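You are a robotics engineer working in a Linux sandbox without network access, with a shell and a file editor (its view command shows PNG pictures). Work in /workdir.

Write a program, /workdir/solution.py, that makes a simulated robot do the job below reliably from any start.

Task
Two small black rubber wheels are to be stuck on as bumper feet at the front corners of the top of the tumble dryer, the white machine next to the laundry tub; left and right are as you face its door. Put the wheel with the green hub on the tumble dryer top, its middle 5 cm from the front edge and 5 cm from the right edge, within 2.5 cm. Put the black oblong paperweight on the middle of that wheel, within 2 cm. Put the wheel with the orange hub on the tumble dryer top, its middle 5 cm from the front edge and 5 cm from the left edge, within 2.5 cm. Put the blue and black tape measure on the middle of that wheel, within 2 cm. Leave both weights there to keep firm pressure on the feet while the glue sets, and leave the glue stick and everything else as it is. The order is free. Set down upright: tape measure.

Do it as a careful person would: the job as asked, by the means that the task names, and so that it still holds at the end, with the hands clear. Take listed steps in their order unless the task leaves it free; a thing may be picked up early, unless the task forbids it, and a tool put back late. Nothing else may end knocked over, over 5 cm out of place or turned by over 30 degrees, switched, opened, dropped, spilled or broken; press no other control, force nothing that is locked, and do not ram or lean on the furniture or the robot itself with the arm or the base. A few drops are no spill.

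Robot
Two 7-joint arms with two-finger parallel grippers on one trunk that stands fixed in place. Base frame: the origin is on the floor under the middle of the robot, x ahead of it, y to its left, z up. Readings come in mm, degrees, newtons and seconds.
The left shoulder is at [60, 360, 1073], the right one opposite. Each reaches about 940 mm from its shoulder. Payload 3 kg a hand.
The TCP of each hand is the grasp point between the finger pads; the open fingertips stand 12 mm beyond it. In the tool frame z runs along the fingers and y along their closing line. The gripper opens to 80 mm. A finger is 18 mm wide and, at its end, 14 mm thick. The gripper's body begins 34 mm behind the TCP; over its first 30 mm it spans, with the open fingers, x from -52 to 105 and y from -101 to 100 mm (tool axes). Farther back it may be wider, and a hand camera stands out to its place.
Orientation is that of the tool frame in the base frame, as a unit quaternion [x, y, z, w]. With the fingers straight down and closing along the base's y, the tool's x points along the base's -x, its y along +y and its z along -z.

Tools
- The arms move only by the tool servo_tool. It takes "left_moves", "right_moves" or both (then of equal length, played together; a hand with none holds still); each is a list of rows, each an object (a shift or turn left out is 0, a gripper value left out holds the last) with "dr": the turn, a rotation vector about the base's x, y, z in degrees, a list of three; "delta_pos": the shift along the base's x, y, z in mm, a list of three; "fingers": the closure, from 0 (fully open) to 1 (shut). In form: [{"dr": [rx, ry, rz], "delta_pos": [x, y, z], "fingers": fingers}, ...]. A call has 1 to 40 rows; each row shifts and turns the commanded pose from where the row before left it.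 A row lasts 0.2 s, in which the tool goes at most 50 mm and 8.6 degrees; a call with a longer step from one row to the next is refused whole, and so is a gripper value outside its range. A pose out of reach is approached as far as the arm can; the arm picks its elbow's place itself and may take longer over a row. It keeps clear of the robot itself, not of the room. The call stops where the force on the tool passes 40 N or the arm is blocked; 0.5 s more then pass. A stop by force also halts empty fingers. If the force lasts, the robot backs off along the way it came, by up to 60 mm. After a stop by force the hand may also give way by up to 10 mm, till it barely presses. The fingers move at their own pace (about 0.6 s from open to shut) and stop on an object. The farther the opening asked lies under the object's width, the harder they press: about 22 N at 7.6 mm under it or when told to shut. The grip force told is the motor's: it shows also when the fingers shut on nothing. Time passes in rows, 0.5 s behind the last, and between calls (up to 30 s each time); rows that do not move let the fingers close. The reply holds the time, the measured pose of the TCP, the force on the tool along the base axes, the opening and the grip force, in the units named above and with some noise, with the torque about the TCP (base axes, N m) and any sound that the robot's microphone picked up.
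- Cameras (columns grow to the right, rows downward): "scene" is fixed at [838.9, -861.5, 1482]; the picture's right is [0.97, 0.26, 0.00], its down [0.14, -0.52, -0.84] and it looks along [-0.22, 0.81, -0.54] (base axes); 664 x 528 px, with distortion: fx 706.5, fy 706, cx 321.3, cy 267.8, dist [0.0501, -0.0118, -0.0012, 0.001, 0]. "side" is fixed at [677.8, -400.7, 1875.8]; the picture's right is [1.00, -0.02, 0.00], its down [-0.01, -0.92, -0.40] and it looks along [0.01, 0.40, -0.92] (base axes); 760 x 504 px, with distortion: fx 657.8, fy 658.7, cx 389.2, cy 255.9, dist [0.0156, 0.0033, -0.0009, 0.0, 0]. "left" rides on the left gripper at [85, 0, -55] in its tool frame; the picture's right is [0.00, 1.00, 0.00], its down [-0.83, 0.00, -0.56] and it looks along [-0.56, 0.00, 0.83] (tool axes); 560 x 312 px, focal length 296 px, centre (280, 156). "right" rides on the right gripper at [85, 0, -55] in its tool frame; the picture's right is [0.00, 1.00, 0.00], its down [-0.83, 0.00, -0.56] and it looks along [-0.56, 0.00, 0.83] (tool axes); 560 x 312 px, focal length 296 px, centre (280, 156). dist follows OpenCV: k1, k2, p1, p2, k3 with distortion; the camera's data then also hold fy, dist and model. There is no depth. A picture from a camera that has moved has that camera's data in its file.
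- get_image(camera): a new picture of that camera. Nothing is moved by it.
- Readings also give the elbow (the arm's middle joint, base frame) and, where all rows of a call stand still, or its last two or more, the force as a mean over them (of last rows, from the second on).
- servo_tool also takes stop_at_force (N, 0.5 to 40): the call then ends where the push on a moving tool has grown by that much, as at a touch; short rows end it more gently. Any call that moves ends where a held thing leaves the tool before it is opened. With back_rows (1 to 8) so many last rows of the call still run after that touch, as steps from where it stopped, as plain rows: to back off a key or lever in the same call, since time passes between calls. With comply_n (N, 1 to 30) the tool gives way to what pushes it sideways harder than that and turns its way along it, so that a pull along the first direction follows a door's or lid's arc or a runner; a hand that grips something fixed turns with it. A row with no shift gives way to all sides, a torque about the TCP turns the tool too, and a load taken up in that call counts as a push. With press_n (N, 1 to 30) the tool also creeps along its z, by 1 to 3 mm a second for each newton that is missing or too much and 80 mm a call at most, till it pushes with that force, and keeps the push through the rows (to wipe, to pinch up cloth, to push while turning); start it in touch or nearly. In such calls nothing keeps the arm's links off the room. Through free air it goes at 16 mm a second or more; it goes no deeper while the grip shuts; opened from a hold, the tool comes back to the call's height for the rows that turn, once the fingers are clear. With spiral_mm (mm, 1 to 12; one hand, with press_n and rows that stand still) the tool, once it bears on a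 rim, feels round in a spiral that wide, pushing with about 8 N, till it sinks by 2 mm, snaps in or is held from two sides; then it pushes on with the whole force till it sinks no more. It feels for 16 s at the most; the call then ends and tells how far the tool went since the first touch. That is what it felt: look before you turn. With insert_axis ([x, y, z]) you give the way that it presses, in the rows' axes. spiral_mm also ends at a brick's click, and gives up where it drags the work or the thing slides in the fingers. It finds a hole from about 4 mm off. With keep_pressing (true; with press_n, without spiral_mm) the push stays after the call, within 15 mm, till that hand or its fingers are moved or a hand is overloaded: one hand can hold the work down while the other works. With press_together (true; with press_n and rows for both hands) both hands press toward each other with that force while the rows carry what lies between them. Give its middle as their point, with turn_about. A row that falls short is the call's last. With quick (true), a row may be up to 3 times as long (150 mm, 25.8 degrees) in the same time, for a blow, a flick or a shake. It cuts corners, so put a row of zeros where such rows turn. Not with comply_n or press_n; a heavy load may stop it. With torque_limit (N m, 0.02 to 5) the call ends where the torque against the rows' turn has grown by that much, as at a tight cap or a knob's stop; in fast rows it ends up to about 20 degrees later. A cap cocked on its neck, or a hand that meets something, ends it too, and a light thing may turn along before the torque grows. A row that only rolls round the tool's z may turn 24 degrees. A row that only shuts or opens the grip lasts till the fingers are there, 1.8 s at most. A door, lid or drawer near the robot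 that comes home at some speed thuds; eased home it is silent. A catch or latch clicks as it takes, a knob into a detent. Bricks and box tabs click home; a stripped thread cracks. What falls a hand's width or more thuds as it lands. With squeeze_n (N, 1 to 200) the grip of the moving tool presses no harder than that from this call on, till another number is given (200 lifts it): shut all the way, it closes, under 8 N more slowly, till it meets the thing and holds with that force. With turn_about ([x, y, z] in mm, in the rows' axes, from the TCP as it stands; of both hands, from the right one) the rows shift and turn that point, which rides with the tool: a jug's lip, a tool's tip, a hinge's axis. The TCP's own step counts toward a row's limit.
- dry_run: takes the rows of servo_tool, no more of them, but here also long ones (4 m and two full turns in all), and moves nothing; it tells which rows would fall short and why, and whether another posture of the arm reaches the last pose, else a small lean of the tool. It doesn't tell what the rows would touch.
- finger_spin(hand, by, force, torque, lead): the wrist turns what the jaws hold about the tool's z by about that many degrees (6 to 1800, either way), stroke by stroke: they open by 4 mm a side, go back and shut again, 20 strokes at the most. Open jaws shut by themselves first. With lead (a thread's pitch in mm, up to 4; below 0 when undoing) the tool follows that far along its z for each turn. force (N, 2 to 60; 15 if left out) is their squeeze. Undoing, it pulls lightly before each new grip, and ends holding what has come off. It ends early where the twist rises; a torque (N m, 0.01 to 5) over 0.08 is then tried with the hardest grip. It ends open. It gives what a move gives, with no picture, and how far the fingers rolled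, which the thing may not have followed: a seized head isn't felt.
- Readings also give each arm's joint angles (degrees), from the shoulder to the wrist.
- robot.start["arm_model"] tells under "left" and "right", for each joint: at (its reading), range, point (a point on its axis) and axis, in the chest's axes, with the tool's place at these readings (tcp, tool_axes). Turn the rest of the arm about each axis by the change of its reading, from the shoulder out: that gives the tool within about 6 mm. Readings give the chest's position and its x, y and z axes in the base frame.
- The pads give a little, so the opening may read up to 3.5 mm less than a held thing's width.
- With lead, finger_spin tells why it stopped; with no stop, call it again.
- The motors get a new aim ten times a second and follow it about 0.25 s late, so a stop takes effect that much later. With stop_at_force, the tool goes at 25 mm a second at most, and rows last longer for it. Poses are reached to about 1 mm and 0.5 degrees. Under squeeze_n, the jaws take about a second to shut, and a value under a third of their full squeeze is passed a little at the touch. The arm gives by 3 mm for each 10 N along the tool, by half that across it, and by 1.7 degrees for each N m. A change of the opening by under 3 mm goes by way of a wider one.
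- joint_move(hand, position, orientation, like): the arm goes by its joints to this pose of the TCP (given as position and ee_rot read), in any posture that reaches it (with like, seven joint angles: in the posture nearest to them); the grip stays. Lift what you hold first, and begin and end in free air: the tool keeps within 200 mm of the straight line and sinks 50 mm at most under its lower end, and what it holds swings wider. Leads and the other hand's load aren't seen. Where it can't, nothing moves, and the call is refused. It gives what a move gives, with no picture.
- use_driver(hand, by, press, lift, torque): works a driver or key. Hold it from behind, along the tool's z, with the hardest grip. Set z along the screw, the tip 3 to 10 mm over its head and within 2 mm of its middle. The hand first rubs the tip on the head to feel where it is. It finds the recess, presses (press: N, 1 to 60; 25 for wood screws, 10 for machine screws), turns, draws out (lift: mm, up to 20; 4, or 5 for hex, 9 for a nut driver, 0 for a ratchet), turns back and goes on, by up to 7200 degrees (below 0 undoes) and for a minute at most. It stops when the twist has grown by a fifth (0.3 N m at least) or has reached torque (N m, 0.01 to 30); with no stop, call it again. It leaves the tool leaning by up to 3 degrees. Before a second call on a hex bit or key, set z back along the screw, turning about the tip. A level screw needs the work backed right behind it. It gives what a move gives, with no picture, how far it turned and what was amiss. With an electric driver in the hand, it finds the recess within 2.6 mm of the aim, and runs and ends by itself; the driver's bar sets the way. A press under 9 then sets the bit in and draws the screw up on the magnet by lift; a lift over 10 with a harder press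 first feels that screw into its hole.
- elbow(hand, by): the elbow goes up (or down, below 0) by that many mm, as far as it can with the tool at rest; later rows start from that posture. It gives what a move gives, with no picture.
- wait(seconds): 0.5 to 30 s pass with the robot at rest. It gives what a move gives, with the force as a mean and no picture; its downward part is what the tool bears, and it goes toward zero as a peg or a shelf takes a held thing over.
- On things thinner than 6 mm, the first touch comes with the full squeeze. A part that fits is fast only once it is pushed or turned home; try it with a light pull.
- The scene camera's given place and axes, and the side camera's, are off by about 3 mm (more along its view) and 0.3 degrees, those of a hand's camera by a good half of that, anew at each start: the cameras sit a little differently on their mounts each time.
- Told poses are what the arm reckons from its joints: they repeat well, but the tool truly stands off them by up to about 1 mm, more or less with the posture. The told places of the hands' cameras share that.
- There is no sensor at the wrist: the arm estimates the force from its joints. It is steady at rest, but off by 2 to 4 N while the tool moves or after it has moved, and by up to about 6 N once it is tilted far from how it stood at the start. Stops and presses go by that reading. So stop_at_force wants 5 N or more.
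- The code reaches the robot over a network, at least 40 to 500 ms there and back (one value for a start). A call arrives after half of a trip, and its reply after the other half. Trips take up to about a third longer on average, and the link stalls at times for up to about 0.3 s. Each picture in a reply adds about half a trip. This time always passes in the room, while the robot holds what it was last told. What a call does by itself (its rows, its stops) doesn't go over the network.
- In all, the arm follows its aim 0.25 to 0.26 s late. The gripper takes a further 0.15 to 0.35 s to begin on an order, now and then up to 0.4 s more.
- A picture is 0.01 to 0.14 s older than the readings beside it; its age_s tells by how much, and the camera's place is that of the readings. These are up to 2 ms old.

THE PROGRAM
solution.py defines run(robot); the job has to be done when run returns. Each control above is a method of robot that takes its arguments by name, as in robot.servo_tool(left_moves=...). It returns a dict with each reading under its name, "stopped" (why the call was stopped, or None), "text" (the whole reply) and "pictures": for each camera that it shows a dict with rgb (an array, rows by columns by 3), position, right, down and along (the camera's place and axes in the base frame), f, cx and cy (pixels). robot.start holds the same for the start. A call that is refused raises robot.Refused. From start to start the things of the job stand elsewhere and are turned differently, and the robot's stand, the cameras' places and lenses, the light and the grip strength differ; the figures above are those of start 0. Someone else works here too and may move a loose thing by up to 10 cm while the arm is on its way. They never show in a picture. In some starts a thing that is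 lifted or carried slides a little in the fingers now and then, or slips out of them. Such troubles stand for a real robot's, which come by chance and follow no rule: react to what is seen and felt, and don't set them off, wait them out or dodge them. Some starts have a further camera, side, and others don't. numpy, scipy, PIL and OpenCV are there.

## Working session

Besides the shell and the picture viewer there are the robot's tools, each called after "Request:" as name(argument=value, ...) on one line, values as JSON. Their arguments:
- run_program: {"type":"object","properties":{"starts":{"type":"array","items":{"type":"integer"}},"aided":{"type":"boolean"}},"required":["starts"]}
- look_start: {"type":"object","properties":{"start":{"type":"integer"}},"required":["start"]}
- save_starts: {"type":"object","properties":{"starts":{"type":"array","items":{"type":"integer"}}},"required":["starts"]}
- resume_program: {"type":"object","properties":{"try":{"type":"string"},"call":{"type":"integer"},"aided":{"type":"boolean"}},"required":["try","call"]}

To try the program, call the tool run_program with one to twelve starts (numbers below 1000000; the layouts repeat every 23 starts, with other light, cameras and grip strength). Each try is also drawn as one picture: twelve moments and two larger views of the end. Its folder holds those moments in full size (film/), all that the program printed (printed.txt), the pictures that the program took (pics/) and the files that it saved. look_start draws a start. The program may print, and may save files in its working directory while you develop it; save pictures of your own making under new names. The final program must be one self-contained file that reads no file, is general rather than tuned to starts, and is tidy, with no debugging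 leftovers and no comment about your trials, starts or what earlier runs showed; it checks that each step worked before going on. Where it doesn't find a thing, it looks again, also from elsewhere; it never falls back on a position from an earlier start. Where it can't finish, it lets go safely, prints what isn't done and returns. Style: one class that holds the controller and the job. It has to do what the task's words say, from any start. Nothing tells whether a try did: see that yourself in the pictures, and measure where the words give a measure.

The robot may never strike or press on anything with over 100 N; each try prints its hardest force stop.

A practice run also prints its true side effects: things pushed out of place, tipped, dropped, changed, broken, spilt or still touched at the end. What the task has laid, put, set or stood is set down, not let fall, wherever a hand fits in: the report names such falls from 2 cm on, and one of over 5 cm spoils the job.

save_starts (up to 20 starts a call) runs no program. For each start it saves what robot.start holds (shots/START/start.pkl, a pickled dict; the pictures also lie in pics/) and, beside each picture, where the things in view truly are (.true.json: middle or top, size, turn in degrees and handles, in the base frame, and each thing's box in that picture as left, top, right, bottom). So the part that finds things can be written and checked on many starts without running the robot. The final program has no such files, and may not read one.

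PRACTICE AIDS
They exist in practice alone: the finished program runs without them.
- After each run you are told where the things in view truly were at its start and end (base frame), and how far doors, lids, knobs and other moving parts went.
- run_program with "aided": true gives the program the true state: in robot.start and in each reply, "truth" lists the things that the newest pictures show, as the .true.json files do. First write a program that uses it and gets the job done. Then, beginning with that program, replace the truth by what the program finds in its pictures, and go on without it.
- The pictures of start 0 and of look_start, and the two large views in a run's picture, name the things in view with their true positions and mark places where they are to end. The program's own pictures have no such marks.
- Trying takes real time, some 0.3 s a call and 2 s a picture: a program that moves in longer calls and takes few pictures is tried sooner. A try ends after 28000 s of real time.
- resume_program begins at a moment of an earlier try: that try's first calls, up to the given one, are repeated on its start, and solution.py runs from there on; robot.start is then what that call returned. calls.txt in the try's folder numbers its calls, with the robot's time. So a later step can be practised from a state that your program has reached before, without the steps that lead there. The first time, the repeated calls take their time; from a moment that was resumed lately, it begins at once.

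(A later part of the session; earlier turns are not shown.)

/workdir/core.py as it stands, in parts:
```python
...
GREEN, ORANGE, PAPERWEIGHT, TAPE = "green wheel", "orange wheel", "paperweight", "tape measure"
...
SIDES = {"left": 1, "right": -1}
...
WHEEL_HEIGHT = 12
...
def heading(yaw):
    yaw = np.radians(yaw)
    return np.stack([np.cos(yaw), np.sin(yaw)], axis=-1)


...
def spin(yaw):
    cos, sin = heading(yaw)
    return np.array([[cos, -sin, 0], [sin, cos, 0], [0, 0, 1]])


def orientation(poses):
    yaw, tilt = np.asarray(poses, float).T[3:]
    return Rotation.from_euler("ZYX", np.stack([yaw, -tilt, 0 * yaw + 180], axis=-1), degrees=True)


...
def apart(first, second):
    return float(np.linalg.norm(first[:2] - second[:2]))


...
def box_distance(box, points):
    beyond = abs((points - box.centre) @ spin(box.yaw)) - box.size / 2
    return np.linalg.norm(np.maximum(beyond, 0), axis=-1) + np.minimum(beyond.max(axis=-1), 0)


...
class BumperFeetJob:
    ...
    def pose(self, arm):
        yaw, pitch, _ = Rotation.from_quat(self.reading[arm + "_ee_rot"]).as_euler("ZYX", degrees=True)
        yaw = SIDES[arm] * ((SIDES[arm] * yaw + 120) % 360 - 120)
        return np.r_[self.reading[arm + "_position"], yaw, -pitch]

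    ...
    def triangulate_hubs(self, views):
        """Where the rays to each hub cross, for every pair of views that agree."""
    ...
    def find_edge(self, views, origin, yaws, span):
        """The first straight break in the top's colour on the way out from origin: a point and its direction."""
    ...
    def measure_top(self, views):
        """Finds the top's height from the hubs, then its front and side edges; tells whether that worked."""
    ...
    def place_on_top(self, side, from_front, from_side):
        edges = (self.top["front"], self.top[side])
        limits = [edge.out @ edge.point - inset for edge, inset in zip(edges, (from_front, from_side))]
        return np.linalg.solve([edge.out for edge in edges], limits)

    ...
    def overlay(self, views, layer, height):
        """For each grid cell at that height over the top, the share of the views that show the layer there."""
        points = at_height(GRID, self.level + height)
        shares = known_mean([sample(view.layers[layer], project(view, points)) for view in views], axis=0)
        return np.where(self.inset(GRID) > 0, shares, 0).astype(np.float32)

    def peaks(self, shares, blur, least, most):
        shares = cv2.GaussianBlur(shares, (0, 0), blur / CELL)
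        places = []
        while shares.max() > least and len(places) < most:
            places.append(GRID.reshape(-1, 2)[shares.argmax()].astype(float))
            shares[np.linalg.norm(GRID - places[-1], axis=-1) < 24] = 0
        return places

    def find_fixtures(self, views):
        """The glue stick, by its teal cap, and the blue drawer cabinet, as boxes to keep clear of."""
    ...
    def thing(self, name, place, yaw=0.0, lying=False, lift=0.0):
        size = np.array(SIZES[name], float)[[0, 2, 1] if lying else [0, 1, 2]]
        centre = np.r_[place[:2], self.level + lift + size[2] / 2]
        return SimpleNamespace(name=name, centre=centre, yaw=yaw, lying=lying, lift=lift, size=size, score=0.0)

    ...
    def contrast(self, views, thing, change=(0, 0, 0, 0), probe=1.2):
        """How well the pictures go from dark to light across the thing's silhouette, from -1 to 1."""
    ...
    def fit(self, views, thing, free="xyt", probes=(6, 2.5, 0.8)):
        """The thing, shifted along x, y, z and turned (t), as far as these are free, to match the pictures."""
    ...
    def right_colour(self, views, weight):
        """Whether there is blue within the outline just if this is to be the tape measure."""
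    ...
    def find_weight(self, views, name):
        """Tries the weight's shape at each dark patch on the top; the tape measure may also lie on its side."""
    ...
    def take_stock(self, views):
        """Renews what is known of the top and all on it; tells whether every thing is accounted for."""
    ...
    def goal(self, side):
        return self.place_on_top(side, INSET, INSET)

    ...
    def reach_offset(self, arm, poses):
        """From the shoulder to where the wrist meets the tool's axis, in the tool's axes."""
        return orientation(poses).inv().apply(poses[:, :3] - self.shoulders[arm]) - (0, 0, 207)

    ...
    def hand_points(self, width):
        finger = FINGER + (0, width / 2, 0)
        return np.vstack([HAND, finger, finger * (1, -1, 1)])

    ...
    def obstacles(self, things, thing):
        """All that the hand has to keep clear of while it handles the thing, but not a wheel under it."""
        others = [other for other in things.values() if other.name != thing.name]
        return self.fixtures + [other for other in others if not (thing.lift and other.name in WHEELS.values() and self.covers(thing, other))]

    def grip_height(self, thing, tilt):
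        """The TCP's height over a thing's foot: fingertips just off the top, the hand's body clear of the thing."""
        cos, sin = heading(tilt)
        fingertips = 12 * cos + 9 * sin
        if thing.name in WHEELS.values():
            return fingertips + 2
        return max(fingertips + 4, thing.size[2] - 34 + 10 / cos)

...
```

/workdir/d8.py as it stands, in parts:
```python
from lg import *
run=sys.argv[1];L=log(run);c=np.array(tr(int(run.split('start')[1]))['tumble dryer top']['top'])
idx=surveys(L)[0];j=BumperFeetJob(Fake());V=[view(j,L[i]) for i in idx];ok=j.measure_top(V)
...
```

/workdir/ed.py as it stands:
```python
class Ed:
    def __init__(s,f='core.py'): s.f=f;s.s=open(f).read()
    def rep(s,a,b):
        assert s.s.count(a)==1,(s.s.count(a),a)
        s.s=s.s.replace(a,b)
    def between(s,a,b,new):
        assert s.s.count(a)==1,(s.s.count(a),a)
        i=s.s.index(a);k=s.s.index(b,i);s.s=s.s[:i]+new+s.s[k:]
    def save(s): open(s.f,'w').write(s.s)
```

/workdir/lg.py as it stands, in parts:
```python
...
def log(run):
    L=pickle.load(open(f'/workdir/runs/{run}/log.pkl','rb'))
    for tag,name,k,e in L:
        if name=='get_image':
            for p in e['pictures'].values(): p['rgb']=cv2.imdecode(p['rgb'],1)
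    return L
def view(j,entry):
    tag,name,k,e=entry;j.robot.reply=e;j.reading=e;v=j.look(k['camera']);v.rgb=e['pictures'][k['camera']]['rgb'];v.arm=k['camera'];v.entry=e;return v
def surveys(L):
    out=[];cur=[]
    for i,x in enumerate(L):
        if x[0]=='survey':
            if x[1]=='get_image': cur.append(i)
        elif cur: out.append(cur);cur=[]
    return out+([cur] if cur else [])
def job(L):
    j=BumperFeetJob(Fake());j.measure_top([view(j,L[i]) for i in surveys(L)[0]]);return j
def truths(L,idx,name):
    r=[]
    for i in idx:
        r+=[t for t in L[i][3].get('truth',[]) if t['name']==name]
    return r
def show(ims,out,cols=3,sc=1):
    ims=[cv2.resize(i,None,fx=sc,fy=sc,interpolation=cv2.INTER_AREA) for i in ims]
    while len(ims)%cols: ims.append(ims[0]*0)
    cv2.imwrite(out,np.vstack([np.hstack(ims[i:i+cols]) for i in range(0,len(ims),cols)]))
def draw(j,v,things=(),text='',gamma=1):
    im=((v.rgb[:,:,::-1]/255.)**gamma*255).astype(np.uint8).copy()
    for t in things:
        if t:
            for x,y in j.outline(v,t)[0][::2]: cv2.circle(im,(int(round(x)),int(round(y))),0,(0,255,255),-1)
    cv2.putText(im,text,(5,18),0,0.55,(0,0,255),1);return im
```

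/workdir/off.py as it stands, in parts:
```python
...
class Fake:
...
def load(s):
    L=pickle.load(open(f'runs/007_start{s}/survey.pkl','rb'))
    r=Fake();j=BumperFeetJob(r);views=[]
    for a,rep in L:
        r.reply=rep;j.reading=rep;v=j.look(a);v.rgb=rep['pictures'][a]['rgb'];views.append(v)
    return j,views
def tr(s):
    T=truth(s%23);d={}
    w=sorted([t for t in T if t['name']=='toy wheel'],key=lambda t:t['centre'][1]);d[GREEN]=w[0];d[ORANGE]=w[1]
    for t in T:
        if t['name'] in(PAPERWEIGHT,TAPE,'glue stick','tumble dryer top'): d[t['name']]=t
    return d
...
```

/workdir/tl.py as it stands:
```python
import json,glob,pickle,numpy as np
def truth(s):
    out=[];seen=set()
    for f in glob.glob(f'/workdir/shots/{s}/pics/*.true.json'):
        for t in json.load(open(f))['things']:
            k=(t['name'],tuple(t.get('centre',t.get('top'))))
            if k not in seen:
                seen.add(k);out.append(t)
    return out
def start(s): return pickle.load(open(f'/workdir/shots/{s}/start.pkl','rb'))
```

View /workdir/v/a.png

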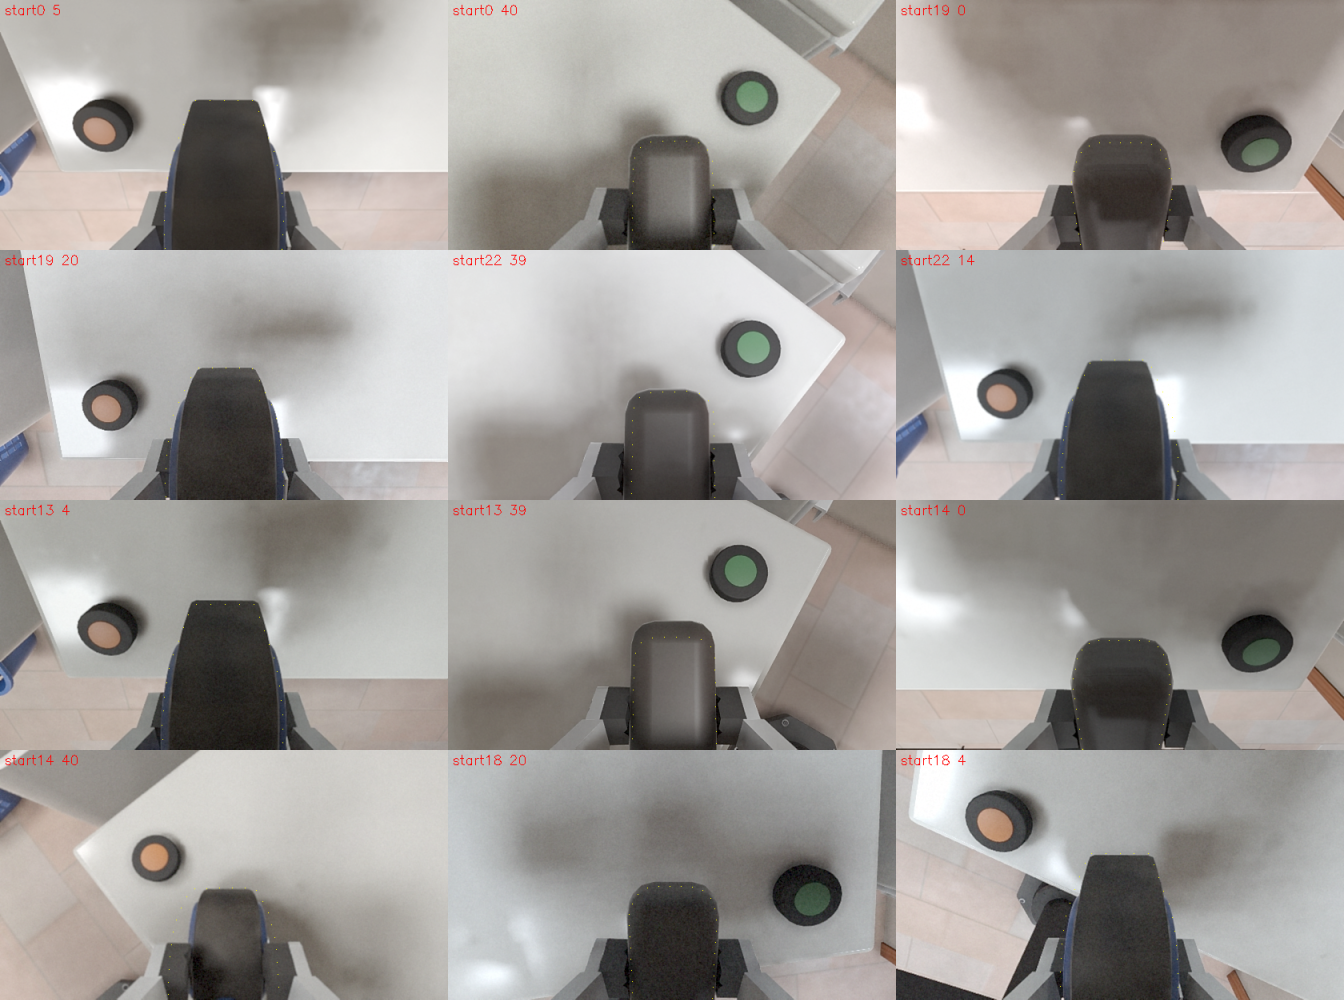

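```bash
cd /workdir && cat > d9.py <<'E'
from lg import *
import os
for run in sorted(os.path.basename(r) for a in sys.argv[1:] for r in glob.glob('runs/'+a)):
    L=log(run);j=BumperFeetJob(Fake());j.level=850.3
    for i,x in enumerate(L):
        if x[1]=='get_image' and x[0].split()[0] in('carry',) and 'wheel' not in x[0]:
            v=view(j,x);n=x[0].split(' ',1)[1];T=truths(L,[i],n);p=j.pose(v.arm)
            q=j.thing(n,p[:2],p[3],lift=40)
            loc=None
            if T: loc=(np.array(T[0]['centre'])-q.centre)@spin(p[3])
            R=[j.fit([v],j.thing(n,p[:2],p[3],lift=l),'xyz',(5,2.5,.8)) for l in (40,20,0)]
            R2=[j.fit([v],j.thing(n,p[:2],p[3],lift=l),'xy',(5,2.5,.8)) for l in (50,40,30,20,10,0)]
            print(run[4:],i,n[:5],'tilt %2.0f'%p[4],'true',loc,'|',*['%s %.2f'%(np.round((r.centre-q.centre)@spin(p[3])).astype(int),r.score) for r in R],'|',*['%.2f'%r.score for r in R2])
E
OMP_NUM_THREADS=1 python3 d9.py '009*' '008*'
```

```text
start0 91 tape  tilt  5 true [ 0.4  0.2 -0.8] | [ 0 -1  0] 0.58 [-2 -1 -6] 0.43 [ -1  -1 -18] 0.40 | 0.33 0.58 0.33 0.41 0.24 0.28
start0 117 paper tilt 40 true [ 1.   0.4 -0.3] | [2 1 2] 0.36 [ 2  1 -1] 0.37 [  3  -2 -23] 0.20 | 0.25 0.38 0.29 0.26 0.14 0.02
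start19 69 paper tilt -0 true [ 1.  -0.4 -0.3] | [ 1  0 -3] 0.46 [-3  1 -9] 0.36 [-2  1 -8] 0.35 | 0.28 0.41 0.37 0.30 0.19 0.04
start19 95 tape  tilt 20 true [-1.8 -0.3 -0.8] | [ -3   0 -12] 0.41 [  0  -2 -17] 0.30 [ -3   0 -29] 0.22 | 0.29 0.45 0.41 0.34 0.23 0.35
start22 101 paper tilt 40 true [ 0.3  0.1 -1.3] | [1 2 1] 0.38 [ 1  1 -5] 0.29 [  2  -3 -36] 0.22 | 0.26 0.37 0.29 0.27 0.19 0.21
start22 169 tape  tilt 15 true [-1.4 -0.6 -0.8] | [ -2   2 -26] 0.40 [-1  2 -4] 0.51 [ -2   2 -26] 0.36 | 0.17 0.46 0.43 0.32 0.23 0.25
start13 95 tape  tilt  5 true [ 1.5 -0.4 -0.8] | [  0   0 -19] 0.43 [  0   0 -19] 0.42 [-10   3 -29] 0.37 | 0.33 0.58 0.33 0.41 0.37 0.14
start13 123 paper tilt 40 true [ 4.8  0.4 -0.3] | [6 0 2] 0.48 [6 0 2] 0.48 [ -9  33 -73] 0.16 | 0.32 0.47 0.36 0.18 0.09 0.03
start14 73 paper tilt -0 true [-0.5  0.   0.7] | [2 0 2] 0.49 [1 0 0] 0.46 [-18   5 -25] 0.22 | 0.33 0.48 0.36 0.26 0.08 0.08
start14 101 tape  tilt 40 true [  2.2   0.  -28.8] | [  1  -4 -18] 0.30 [  1  -2 -34] 0.41 [  2  -3 -44] 0.32 | 0.22 0.24 0.28 0.28 0.36 0.35
start18 47 paper tilt 20 true [ 0.2 -0.5 -0.3] | [ -2   3 -14] 0.34 [ -2   3 -14] 0.32 [ -7   5 -32] 0.20 | 0.27 0.40 0.26 0.27 0.20 0.14
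start18 127 tape  tilt  5 true [-2.1 -0.7  0.2] | [-3 -1 -5] 0.48 [-11   1 -30] 0.25 [-15   2 -32] 0.36 | 0.22 0.31 0.42 0.34 0.24 0.17
start21 64 paper tilt 40 true [-1.4  0.8 -1.3] | [-1  2  3] 0.34 [  0   0 -11] 0.25 [0 2 3] 0.31 | 0.25 0.30 0.26 0.21 0.13 0.19
start21 143 tape  tilt  0 true [-1.8  0.4 -0.8] | [ -6   1 -14] 0.49 [ -3   0 -15] 0.36 [ -9   2 -19] 0.40 | 0.17 0.48 0.50 0.33 0.35 0.31
start22 46 paper tilt 40 true [ 0.9  0.  -1.3] | [1 2 3] 0.36 [1 2 3] 0.35 [  3  -1 -23] 0.20 | 0.24 0.34 0.28 0.25 0.15 0.19
start22 125 tape  tilt 15 true [ 0.2 -0.9  0.2] | [ 0  1 -2] 0.53 [ -3   2 -15] 0.37 [ -7   5 -31] 0.35 | 0.29 0.50 0.41 0.35 0.35 0.25
start4 72 tape  tilt 10 true [0.2 0.  0.2] | [  0   1 -12] 0.33 [  0   1 -11] 0.31 [-10   6 -28] 0.37 | 0.31 0.54 0.32 0.40 0.36 0.27
start7 46 tape  tilt 20 true [ 1.4 -0.5  0.2] | [  1   1 -22] 0.38 [ -4   4 -19] 0.34 [ -7   5 -35] 0.34 | 0.29 0.49 0.39 0.33 0.18 0.34
start7 148 paper tilt  5 true [-0.   0.1 -0.3] | [ 4 -2  4] 0.45 [ 0 -3 -4] 0.30 [-12   2 -22] 0.27 | 0.30 0.39 0.30 0.28 0.20 0.03
start9 72 tape  tilt 10 true [-1.2 -0.3  0.2] | [ -5   1 -13] 0.45 [ -4   1 -12] 0.43 [ -6   1 -29] 0.23 | 0.32 0.52 0.36 0.37 0.37 0.30
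start9 125 paper tilt  0 true [ 0.5  0.3 -0.3] | [4 0 3] 0.50 [ 0 -1 -3] 0.38 [-18   7 -26] 0.23 | 0.34 0.43 0.36 0.10 0.22 0.04
```

```bash
cd /workdir && cat > d10.py <<'E'
from lg import *
run=sys.argv[1];L=log(run);j=job(L);j.level=850.4
idx=surveys(L)[int(sys.argv[2])];V=[view(j,L[i]) for i in idx]
j.fixtures=j.find_fixtures(V)
for n in (TAPE,'toy wheel'): print([(t['centre'],t.get('turn'),t.get('tilt')) for t in truths(L,idx,n)][:3])
dark=j.overlay(V,'dark',33);print(j.peaks(dark,14,.4,10))
t=j.find_weight(V,TAPE);print(t)
T=truths(L,idx,TAPE)[0];q=j.fit(V,j.thing(TAPE,np.array(T['centre'],float),50.));print(q,j.right_colour(V,q))
print([round(float(j.contrast([v],q)),2) for v in V])
show([draw(j,v,[q],'',.7) for v in V],'v/a.png',cols=2)
E
OMP_NUM_THREADS=1 python3 d10.py 009_start14 -1
```

```text
[([619.0, 254.0, 883.0], None, 1), ([619.0, 254.0, 883.0], None, 1), ([619.0, 254.0, 883.0], None, 1)]
[([618.0, -236.0, 856.0], None, 0), ([601.0, 286.0, 856.0], None, 0), ([618.0, -236.0, 856.0], None, 0)]
[array([619., 252.]), array([ 622., -234.]), array([616., 276.]), array([616., 228.]), array([640., 240.]), array([640., 264.]), array([ 646., -234.]), array([1054., -141.]), array([1078., -138.]), array([ 997., -141.])]
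namespace(name='tape measure', centre=array([621.1, 252.3, 868.1]), yaw=np.float64(269.03910936226646), lying=True, lift=0.0, size=array([72., 67., 32.]), score=np.float64(0.3122863141597544))
namespace(name='tape measure', centre=array([619.5, 250.2, 883.9]), yaw=np.float64(49.53453062970831), lying=False, lift=0.0, size=array([72., 32., 67.]), score=np.float64(0.39303046778628703)) True
[0.15, 0.0, 0.37, 0.46, 0.38, 0.0]
```

View /workdir/v/a.png

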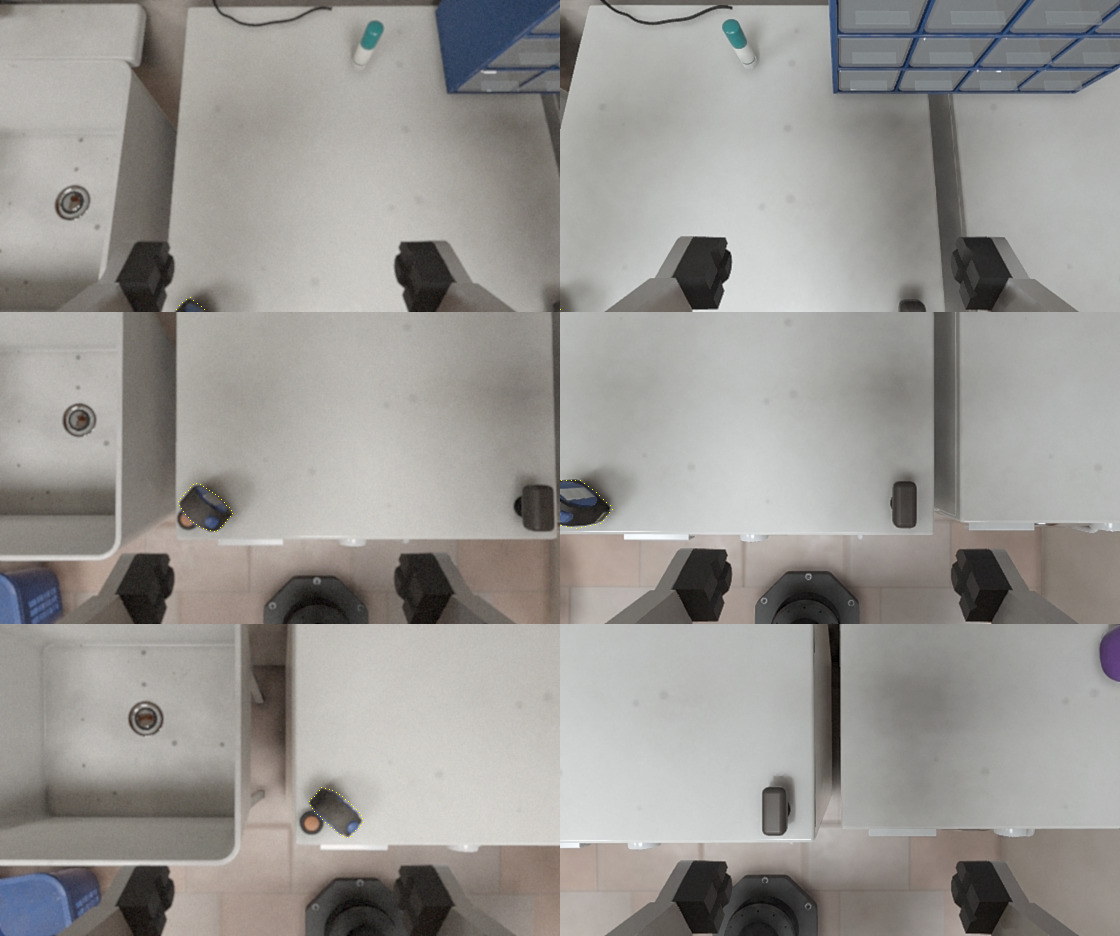

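```bash
cd /workdir && cp core.py core_v1.py && cat > e1.py <<'E'
from ed import Ed
e=Ed()
e.between("    def measure_top(self, views):","    def place_on_top(",'''    def measure_top(self, views):
        """Finds the top's height from the hubs, then its front and side edges; tells whether that worked."""
        hubs = self.triangulate_hubs(views)
        if not len(hubs):
            return False
        self.level = np.median(hubs[:, 2]) - WHEEL_HEIGHT
        front = self.find_edge(views, hubs[:, :2].mean(axis=0), 180 + np.arange(-20, 21, 2.0), 130)
        if front is None:
            return False
        origin = front.point - 160 * front.out
        yaws = front.yaw + np.arange(-5, 5.1, 0.5)
        left, right = (self.find_edge(views, origin, yaws - 90 * sign, 145) for sign in SIDES.values())
        if left is None or right is None or not 500 < apart(left.point, right.point) < 700:
            return False
        # The drawer and the knobs stand out at the front, so the plain sides give its direction.
        front = self.find_edge(views, (left.point + right.point) / 2, np.array([(left.yaw + right.yaw) / 2]), 240)
        if front is not None:
            self.top = {"front": front, "left": left, "right": right}
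        return self.top is not None

''')
e.rep('''    def find_edge(self, views, origin, yaws, span):''','''    def find_edge(self, views, origin, yaws, half_length):''')
e.rep('''        lines = distances[:, None, None] * ways[:, None, None] + np.linspace(*span, 40)[:, None] * heading(yaws + 90)[:, None, None]
''','''        across = np.linspace(-half_length, half_length, 40)[:, None] * heading(yaws + 90)[:, None, None]
        lines = distances[:, None, None] * ways[:, None, None] + across
''')
e.save()
E
python3 e1.py; cat > d5.py <<'E'
from lg import *
import os,off
def rep(j,ok,c): return (round(float(j.level-850),1),[np.round(j.goal(sd)-c[:2]-(-233,250*sg)).astype(int).tolist() for sd,sg in SIDES.items()],[float(e.yaw) for e in j.top.values()]) if ok else 'FAIL'
for run in sorted(os.path.basename(r) for a in sys.argv[1:] for r in glob.glob('runs/'+a)):
    s=int(run.split('start')[1]);c=np.array(tr(s)['tumble dryer top']['top'])
    if run.startswith('007'):
        j,V=off.load(s);print(run,rep(j,j.measure_top(V),c));continue
    L=log(run);o=[]
    for idx in surveys(L)[:2]:
        j=BumperFeetJob(Fake());o.append(rep(j,j.measure_top([view(j,L[i]) for i in idx]),c))
    print(run,*o)
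E
OMP_NUM_THREADS=1 python3 d5.py '009*' '008*' '007*'
```

```text
007_start14 (6.7, [[-1, -8], [-1, 6]], [180.0, 90.0, 270.0])
007_start17 (2.4, [[-7, 2], [-7, 4]], [180.0, 90.0, 270.0])
007_start18 (3.0, [[-1, -4], [-5, 6]], [179.5, 90.0, 269.0])
007_start2 (1.4, [[-2, -3], [-4, 2]], [179.75, 90.0, 269.5])
007_start21 (1.8, [[-3, -2], [-3, 4]], [180.0, 90.0, 270.0])
007_start35 (1.9, [[-3, -3], [-1, 2]], [180.25, 90.5, 270.0])
007_start4 (-1.3, [[-1, 2], [-1, 4]], [180.0, 90.0, 270.0])
007_start53 (1.0, [[-8, -1], [-10, 4]], [179.75, 90.0, 269.5])
007_start56 (-3.4, [[-5, 2], [-3, -1]], [180.25, 90.5, 270.0])
007_start9 (3.3, [[-2, -2], [-2, 6]], [180.0, 90.0, 270.0])
008_start0 (2.5, [[-7, -2], [-5, 3]], [180.25, 89.5, 271.0]) (3.5, [[-7, -1], [-4, 4]], [180.25, 89.5, 271.0])
008_start19 (-0.6, [[-5, -2], [-3, 1]], [180.25, 90.0, 270.5]) (-0.3, [[3, 10], [-10, 0]], [178.5, 86.5, 270.5])
008_start22 (-0.3, [[-3, 1], [-3, 5]], [180.0, 90.0, 270.0]) (-0.3, [[-5, 2], [-5, 4]], [180.0, 90.0, 270.0])
008_start4 (-0.8, [[-2, 2], [0, 3]], [180.25, 90.5, 270.0]) (-1.8, [[-2, 2], [0, 3]], [180.25, 90.5, 270.0])
009_start13 (-0.1, [[0, 1], [0, 5]], [180.0, 90.5, 269.5]) (-0.1, [[-2, 1], [-2, 5]], [180.0, 90.5, 269.5])
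009_start14 (3.9, [[-3, -4], [0, 3]], [180.25, 90.5, 270.0]) (4.0, [[-3, -5], [-1, 4]], [180.25, 91.0, 269.5])
009_start18 (2.5, [[-2, -2], [-7, 4]], [179.5, 89.5, 269.5]) (1.9, [[-3, -2], [-5, 5]], [179.75, 90.0, 269.5])
009_start21 (1.7, [[-2, -1], [-2, 3]], [180.0, 90.0, 270.0]) (0.7, [[-4, 1], [-4, 3]], [180.0, 90.0, 270.0])
009_start22 (-0.3, [[-3, 0], [-3, 4]], [180.0, 90.0, 270.0]) (-0.1, [[-4, 2], [-4, 4]], [180.0, 90.0, 270.0])
009_start4 (-1.0, [[1, 3], [-3, 5]], [179.5, 90.0, 269.0]) (-1.7, [[-2, 3], [0, 4]], [180.25, 90.5, 270.0])
009_start7 (-1.5, [[-6, -1], [-4, -2]], [180.25, 90.5, 270.0]) (-1.8, [[-6, 0], [-6, -2]], [180.0, 90.0, 270.0])
009_start9 (2.3, [[-1, 0], [-3, 7]], [179.75, 90.5, 269.0]) (2.5, [[-1, -1], [-1, 4]], [180.0, 90.5, 269.5])
```

```bash
cd /workdir && cat > d11.py <<'E'
from lg import *
L=log('009_start4');j=job(L);idx=surveys(L)[-1];j.take_stock([view(j,L[i]) for i in surveys(L)[-2]]);j.take_stock([view(j,L[i]) for i in idx]);j.level=850.3
print(j.fixtures,j.shoulders);print(tr(4)['glue stick'],tr(4)[PAPERWEIGHT]['centre'])
th=j.things[PAPERWEIGHT];ob=j.obstacles(j.things,th)
for arm in SIDES:
  for tilt in (20,30,40,45,50,55):
    o=[]
    for back in (0,16,23,28):
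        p=np.array([[th.centre[0]-back,th.centre[1],j.level+j.grip_height(th,tilt),0,tilt]])
        x,y,al=j.reach_offset(arm,p).T;st=np.hypot(al,np.hypot(x,y)-88)[0]
        pts=p[0,:3]+orientation(p[0]).apply(j.hand_points(55))
        o.append('%d st%.0f gaps %s'%(back,st,[int(box_distance(b,pts).min()) for b in ob[:2]]))
    print(arm,tilt,o)
E
OMP_NUM_THREADS=1 python3 d11.py; python3 - <<'E'
import sys;sys.path.insert(0,'/workdir')
from off import *
for s in range(23):
    d=tr(s);print(s,d['tumble dryer top']['top'][:2],*[(n[:2],[int(x) for x in d[n]['centre'][:2]]) for n in d if 'dryer' not in n])
E
```

```text
[namespace(centre=array([1006.,   12.,  899.]), yaw=0, size=array([ 36,  36, 104])), namespace(centre=array([1105.6, -240.5, 1009. ]), yaw=np.float64(179.5), size=array([315. , 226.8, 320. ]))] {'left': array([  59.9,  360.1, 1072.9]), 'right': array([  59.9, -359.9, 1072.9])}
0 [903.0, -40.0] ('gr', [735, -86]) ('or', [712, 25]) ('pa', [915, -253]) ('ta', [779, 103])
1 [903.0, 10.0] ('gr', [636, -82]) ('or', [646, 88]) ('pa', [830, -164]) ('ta', [905, 264])
2 [903.0, 10.0] ('gr', [786, -28]) ('or', [787, 107]) ('pa', [794, -261]) ('ta', [840, 165])
3 [953.0, -40.0] ('gr', [703, -77]) ('or', [687, 40]) ('pa', [784, -201]) ('ta', [838, 151])
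4 [853.0, 10.0] ('gr', [734, -70]) ('or', [729, 108]) ('pa', [917, -11]) ('ta', [845, 239])
5 [903.0, -40.0] ('gr', [748, -107]) ('or', [731, 55]) ('pa', [844, -94]) ('ta', [808, 135])
6 [903.0, -40.0] ('gr', [861, -93]) ('or', [849, 7]) ('pa', [819, -242]) ('ta', [865, 101])
7 [953.0, -90.0] ('gr', [702, -130]) ('or', [692, -3]) ('pa', [738, -278]) ('ta', [862, 137])
8 [903.0, -90.0] ('gr', [670, -158]) ('or', [656, -52]) ('pa', [765, -112]) ('ta', [803, 152]) ('gl', [929, -90])
9 [853.0, -40.0] ('gr', [723, -120]) ('or', [707, 25]) ('pa', [903, -294]) ('ta', [831, 219]) ('gl', [967, -40])
10 [853.0, -40.0] ('gr', [589, -109]) ('or', [594, 25]) ('pa', [787, -280]) ('ta', [723, -9]) ('gl', [867, -40])
11 [903.0, 10.0] ('gr', [735, -49]) ('or', [746, 45]) ('pa', [853, -133]) ('ta', [926, 168])
12 [853.0, -40.0] ('gr', [693, -97]) ('or', [677, 21]) ('pa', [786, -53]) ('ta', [934, 223])
13 [853.0, -40.0] ('gr', [634, -108]) ('or', [638, 36]) ('pa', [876, -230]) ('ta', [752, 15])
14 [853.0, 10.0] ('gr', [734, -30]) ('or', [738, 69]) ('pa', [748, -92]) ('ta', [875, 56])
15 [953.0, -40.0] ('gr', [865, -98]) ('or', [881, 40]) ('pa', [808, -218]) ('ta', [780, 106])
16 [953.0, -40.0] ('gr', [712, -120]) ('or', [702, 8]) ('pa', [896, -294]) ('ta', [849, 43])
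17 [953.0, -40.0] ('gr', [686, -119]) ('or', [690, 11]) ('pa', [813, -250]) ('ta', [793, 127])
18 [903.0, -90.0] ('gr', [861, -160]) ('or', [854, -32]) ('pa', [889, -369]) ('ta', [762, -58])
19 [903.0, 10.0] ('gr', [658, -60]) ('or', [672, 104]) ('pa', [769, -212]) ('ta', [850, 134]) ('gl', [921, 10])
20 [853.0, -40.0] ('gr', [626, -122]) ('or', [626, 44]) ('pa', [807, -224]) ('ta', [863, 199])
21 [903.0, -40.0] ('gr', [725, -85]) ('or', [717, 34]) ('pa', [884, -84]) ('ta', [655, 141])
22 [903.0, -40.0] ('gr', [909, -118]) ('or', [894, -3]) ('pa', [916, -236]) ('ta', [816, 84])Traceback (most recent call last):
  File "/workdir/d11.py", line 3, in <module>
    print(j.fixtures,j.shoulders);print(tr(4)['glue stick'],tr(4)[PAPERWEIGHT]['centre'])
                                        ~~~~~^^^^^^^^^^^^^^
KeyError: 'glue stick'
```

```bash
cd /workdir && cat > e1.py <<'E'
from ed import Ed
e=Ed()
e.between("        origin = front.point - 160 * front.out\n","    def place_on_top(",'''        origin, yaws = front.point - 160 * front.out, front.yaw + np.arange(-5, 5.1, 0.5)
        turns = {"front": 0, "left": -90, "right": 90}
        for _ in range(2):  # the second time square to each other, since the drawer and knobs stand out in front
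            edges = {name: self.find_edge(views, origin, yaws + turn) for name, turn in turns.items()}
            if None in edges.values():
                return False
            origin = (edges["left"].point + edges["right"].point) / 2
            yaws = np.median([edges[name].yaw - turn for name, turn in turns.items()], keepdims=True)
        if 250 < apart(origin, edges["left"].point) < 350:
            self.top = edges
        return self.top is not None

''')
e.rep("np.arange(-20, 21, 2.0), 130)","np.arange(-20, 21, 2.0))")
e.rep("yaws, half_length):","yaws):")
e.rep("np.linspace(-half_length, half_length, 40)","np.linspace(-140, 140, 40)")
e.save()
E
python3 e1.py; OMP_NUM_THREADS=1 python3 d5.py '009*' '008*' '007*'; sed -i "s/;print(tr(4)\['glue stick'\],tr(4)\[PAPERWEIGHT\]\['centre'\])//" d11.py; OMP_NUM_THREADS=1 python3 d11.py
```

```text
007_start14 (6.7, [[-2, -7], [-2, 5]], [180.0, 90.0, 270.0])
007_start17 (2.4, [[-9, 1], [-9, 3]], [180.0, 90.0, 270.0])
007_start18 (3.0, [[-4, -4], [-4, 6]], [180.0, 90.0, 270.0])
007_start2 (1.4, [[-6, -3], [-1, 1]], [180.5, 90.5, 270.5])
007_start21 (1.8, [[-3, -1], [-3, 5]], [180.0, 90.0, 270.0])
007_start35 (1.9, [[-1, -2], [-1, 2]], [180.0, 90.0, 270.0])
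007_start4 (-1.3, [[-1, 2], [-1, 2]], [180.0, 90.0, 270.0])
007_start53 (1.0, [[-9, -1], [-9, 3]], [180.0, 90.0, 270.0])
007_start56 (-3.4, [[0, 3], [-5, 1]], [179.5, 89.5, 269.5])
007_start9 (3.3, [[-2, -2], [-2, 6]], [180.0, 90.0, 270.0])
008_start0 (2.5, [[-5, -3], [-5, 5]], [180.0, 90.0, 270.0]) (3.5, [[-7, -3], [-3, 5]], [180.5, 90.5, 270.5])
008_start19 (-0.6, [[-4, -2], [-4, 2]], [180.0, 90.0, 270.0]) (-0.3, [[-6, -2], [-2, 0]], [180.5, 90.5, 270.5])
008_start22 (-0.3, [[-3, 1], [-3, 5]], [180.0, 90.0, 270.0]) (-0.3, [[-5, 1], [-5, 3]], [180.0, 90.0, 270.0])
008_start4 (-0.8, [[-1, 4], [-5, 4]], [179.5, 89.5, 269.5]) (-1.8, [[-2, 3], [-2, 3]], [180.0, 90.0, 270.0])
009_start13 (-0.1, [[-1, 1], [-1, 5]], [180.0, 90.0, 270.0]) (-0.1, [[0, 1], [0, 5]], [180.0, 90.0, 270.0])
009_start14 (3.9, [[-3, -3], [1, 3]], [180.5, 90.5, 270.5]) (4.0, [[-7, -6], [2, 0]], [181.0, 91.0, 271.0])
009_start18 (2.5, [[-4, -4], [-4, 4]], [180.0, 90.0, 270.0]) (1.9, [[-3, -3], [-3, 5]], [180.0, 90.0, 270.0])
009_start21 (1.7, [[-3, -1], [-3, 3]], [180.0, 90.0, 270.0]) (0.7, [[0, 1], [-5, 5]], [179.5, 89.5, 269.5])
009_start22 (-0.3, [[-3, 1], [-3, 3]], [180.0, 90.0, 270.0]) (-0.1, [[-4, 1], [-4, 3]], [180.0, 90.0, 270.0])
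009_start4 (-1.0, [[-1, 3], [-1, 3]], [180.0, 90.0, 270.0]) (-1.7, [[-3, 3], [1, 3]], [180.5, 90.5, 270.5])
009_start7 (-1.5, [[-7, 1], [-7, -3]], [180.0, 90.0, 270.0]) (-1.8, [[-6, 1], [-6, -1]], [180.0, 90.0, 270.0])
009_start9 (2.3, [[0, -1], [0, 5]], [180.0, 90.0, 270.0]) (2.5, [[1, 0], [-3, 4]], [179.5, 89.5, 269.5])
[namespace(centre=array([1006.,   12.,  899.]), yaw=0, size=array([ 36,  36, 104])), namespace(centre=array([1106.5, -235.5, 1009. ]), yaw=np.float64(180.0), size=array([315., 219., 320.]))] {'left': array([  59.9,  360.1, 1072.9]), 'right': array([  59.9, -359.9, 1072.9])}
left 20 ['0 st788 gaps [-14, 23]', '16 st773 gaps [-2, 36]', '23 st767 gaps [4, 42]', '28 st763 gaps [9, 47]']
left 30 ['0 st765 gaps [0, 28]', '16 st751 gaps [10, 43]', '23 st745 gaps [17, 49]', '28 st740 gaps [22, 54]']
left 40 ['0 st749 gaps [15, 35]', '16 st734 gaps [28, 50]', '23 st728 gaps [35, 56]', '28 st724 gaps [39, 61]']
left 45 ['0 st743 gaps [24, 38]', '16 st728 gaps [38, 53]', '23 st722 gaps [44, 60]', '28 st718 gaps [49, 65]']
left 50 ['0 st738 gaps [33, 42]', '16 st724 gaps [47, 57]', '23 st718 gaps [54, 64]', '28 st713 gaps [58, 68]']
left 55 ['0 st735 gaps [43, 45]', '16 st721 gaps [57, 60]', '23 st715 gaps [63, 67]', '28 st710 gaps [68, 72]']
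right 20 ['0 st780 gaps [-14, 23]', '16 st766 gaps [-2, 36]', '23 st759 gaps [4, 42]', '28 st755 gaps [9, 47]']
right 30 ['0 st757 gaps [0, 28]', '16 st743 gaps [10, 43]', '23 st737 gaps [17, 49]', '28 st732 gaps [22, 54]']
right 40 ['0 st741 gaps [15, 35]', '16 st726 gaps [28, 50]', '23 st720 gaps [35, 56]', '28 st715 gaps [39, 61]']
right 45 ['0 st735 gaps [24, 38]', '16 st720 gaps [38, 53]', '23 st714 gaps [44, 60]', '28 st710 gaps [49, 65]']
right 50 ['0 st730 gaps [33, 42]', '16 st716 gaps [47, 57]', '23 st710 gaps [54, 64]', '28 st705 gaps [58, 68]']
right 55 ['0 st728 gaps [43, 45]', '16 st713 gaps [57, 60]', '23 st707 gaps [63, 67]', '28 st703 gaps [68, 72]']
```

```bash
cd /workdir && cat >> d11.py <<'E'
print()
for tilt in (30,40,45,50):
  for yaw in (0,10,15,22):
    o=[]
    for back in (0,8,16,23):
        p=np.array([[th.centre[0]-back,th.centre[1],j.level+j.grip_height(th,tilt),yaw,tilt]]);arm='right'
        x,y,al=j.reach_offset(arm,p).T;st=np.hypot(al,np.hypot(x,y)-88)[0]
        pts=p[0,:3]+orientation(p[0]).apply(j.hand_points(55))
        o.append('%d st%.0f tw%.0f gaps %s'%(back,st,-np.degrees(np.arctan2(y,x))[0],[int(box_distance(b,pts).min()) for b in ob[:2]]))
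    print(tilt,yaw,o)
E
OMP_NUM_THREADS=1 python3 d11.py | tail -16
```

```text
30 0 ['0 st757 tw29 gaps [0, 28]', '8 st750 tw29 gaps [2, 35]', '16 st743 tw29 gaps [10, 43]', '23 st737 tw29 gaps [17, 49]']
30 10 ['0 st753 tw16 gaps [0, 19]', '8 st746 tw16 gaps [2, 23]', '16 st739 tw17 gaps [10, 29]', '23 st732 tw17 gaps [17, 34]']
30 15 ['0 st752 tw9 gaps [0, 19]', '8 st745 tw10 gaps [1, 21]', '16 st737 tw10 gaps [8, 24]', '23 st731 tw10 gaps [15, 29]']
30 22 ['0 st751 tw0 gaps [0, 18]', '8 st744 tw1 gaps [1, 21]', '16 st737 tw1 gaps [9, 24]', '23 st730 tw1 gaps [16, 26]']
40 0 ['0 st741 tw34 gaps [15, 35]', '8 st733 tw34 gaps [21, 42]', '16 st726 tw34 gaps [28, 50]', '23 st720 tw35 gaps [35, 56]']
40 10 ['0 st736 tw19 gaps [15, 21]', '8 st729 tw19 gaps [21, 27]', '16 st722 tw20 gaps [28, 34]', '23 st716 tw20 gaps [34, 40]']
40 15 ['0 st735 tw11 gaps [15, 19]', '8 st728 tw12 gaps [20, 22]', '16 st721 tw12 gaps [26, 28]', '23 st714 tw12 gaps [33, 34]']
40 22 ['0 st735 tw0 gaps [14, 18]', '8 st727 tw1 gaps [19, 21]', '16 st720 tw1 gaps [26, 24]', '23 st714 tw1 gaps [32, 27]']
45 0 ['0 st735 tw37 gaps [24, 38]', '8 st728 tw37 gaps [31, 46]', '16 st720 tw38 gaps [38, 53]', '23 st714 tw38 gaps [44, 60]']
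45 10 ['0 st731 tw22 gaps [24, 24]', '8 st724 tw22 gaps [31, 30]', '16 st716 tw22 gaps [38, 37]', '23 st710 tw23 gaps [44, 43]']
45 15 ['0 st730 tw13 gaps [23, 19]', '8 st723 tw13 gaps [29, 24]', '16 st715 tw14 gaps [36, 30]', '23 st709 tw14 gaps [42, 36]']
45 22 ['0 st729 tw0 gaps [22, 18]', '8 st722 tw1 gaps [28, 21]', '16 st715 tw1 gaps [35, 24]', '23 st708 tw1 gaps [41, 29]']
50 0 ['0 st730 tw42 gaps [33, 42]', '8 st723 tw42 gaps [40, 49]', '16 st716 tw42 gaps [47, 57]', '23 st710 tw43 gaps [54, 64]']
50 10 ['0 st727 tw25 gaps [33, 26]', '8 st720 tw25 gaps [40, 33]', '16 st713 tw25 gaps [47, 40]', '23 st706 tw26 gaps [53, 47]']
50 15 ['0 st727 tw15 gaps [33, 20]', '8 st719 tw15 gaps [39, 26]', '16 st712 tw16 gaps [46, 33]', '23 st706 tw16 gaps [52, 39]']
50 22 ['0 st726 tw0 gaps [31, 18]', '8 st719 tw1 gaps [37, 21]', '16 st712 tw1 gaps [44, 25]', '23 st705 tw2 gaps [51, 30]']
```

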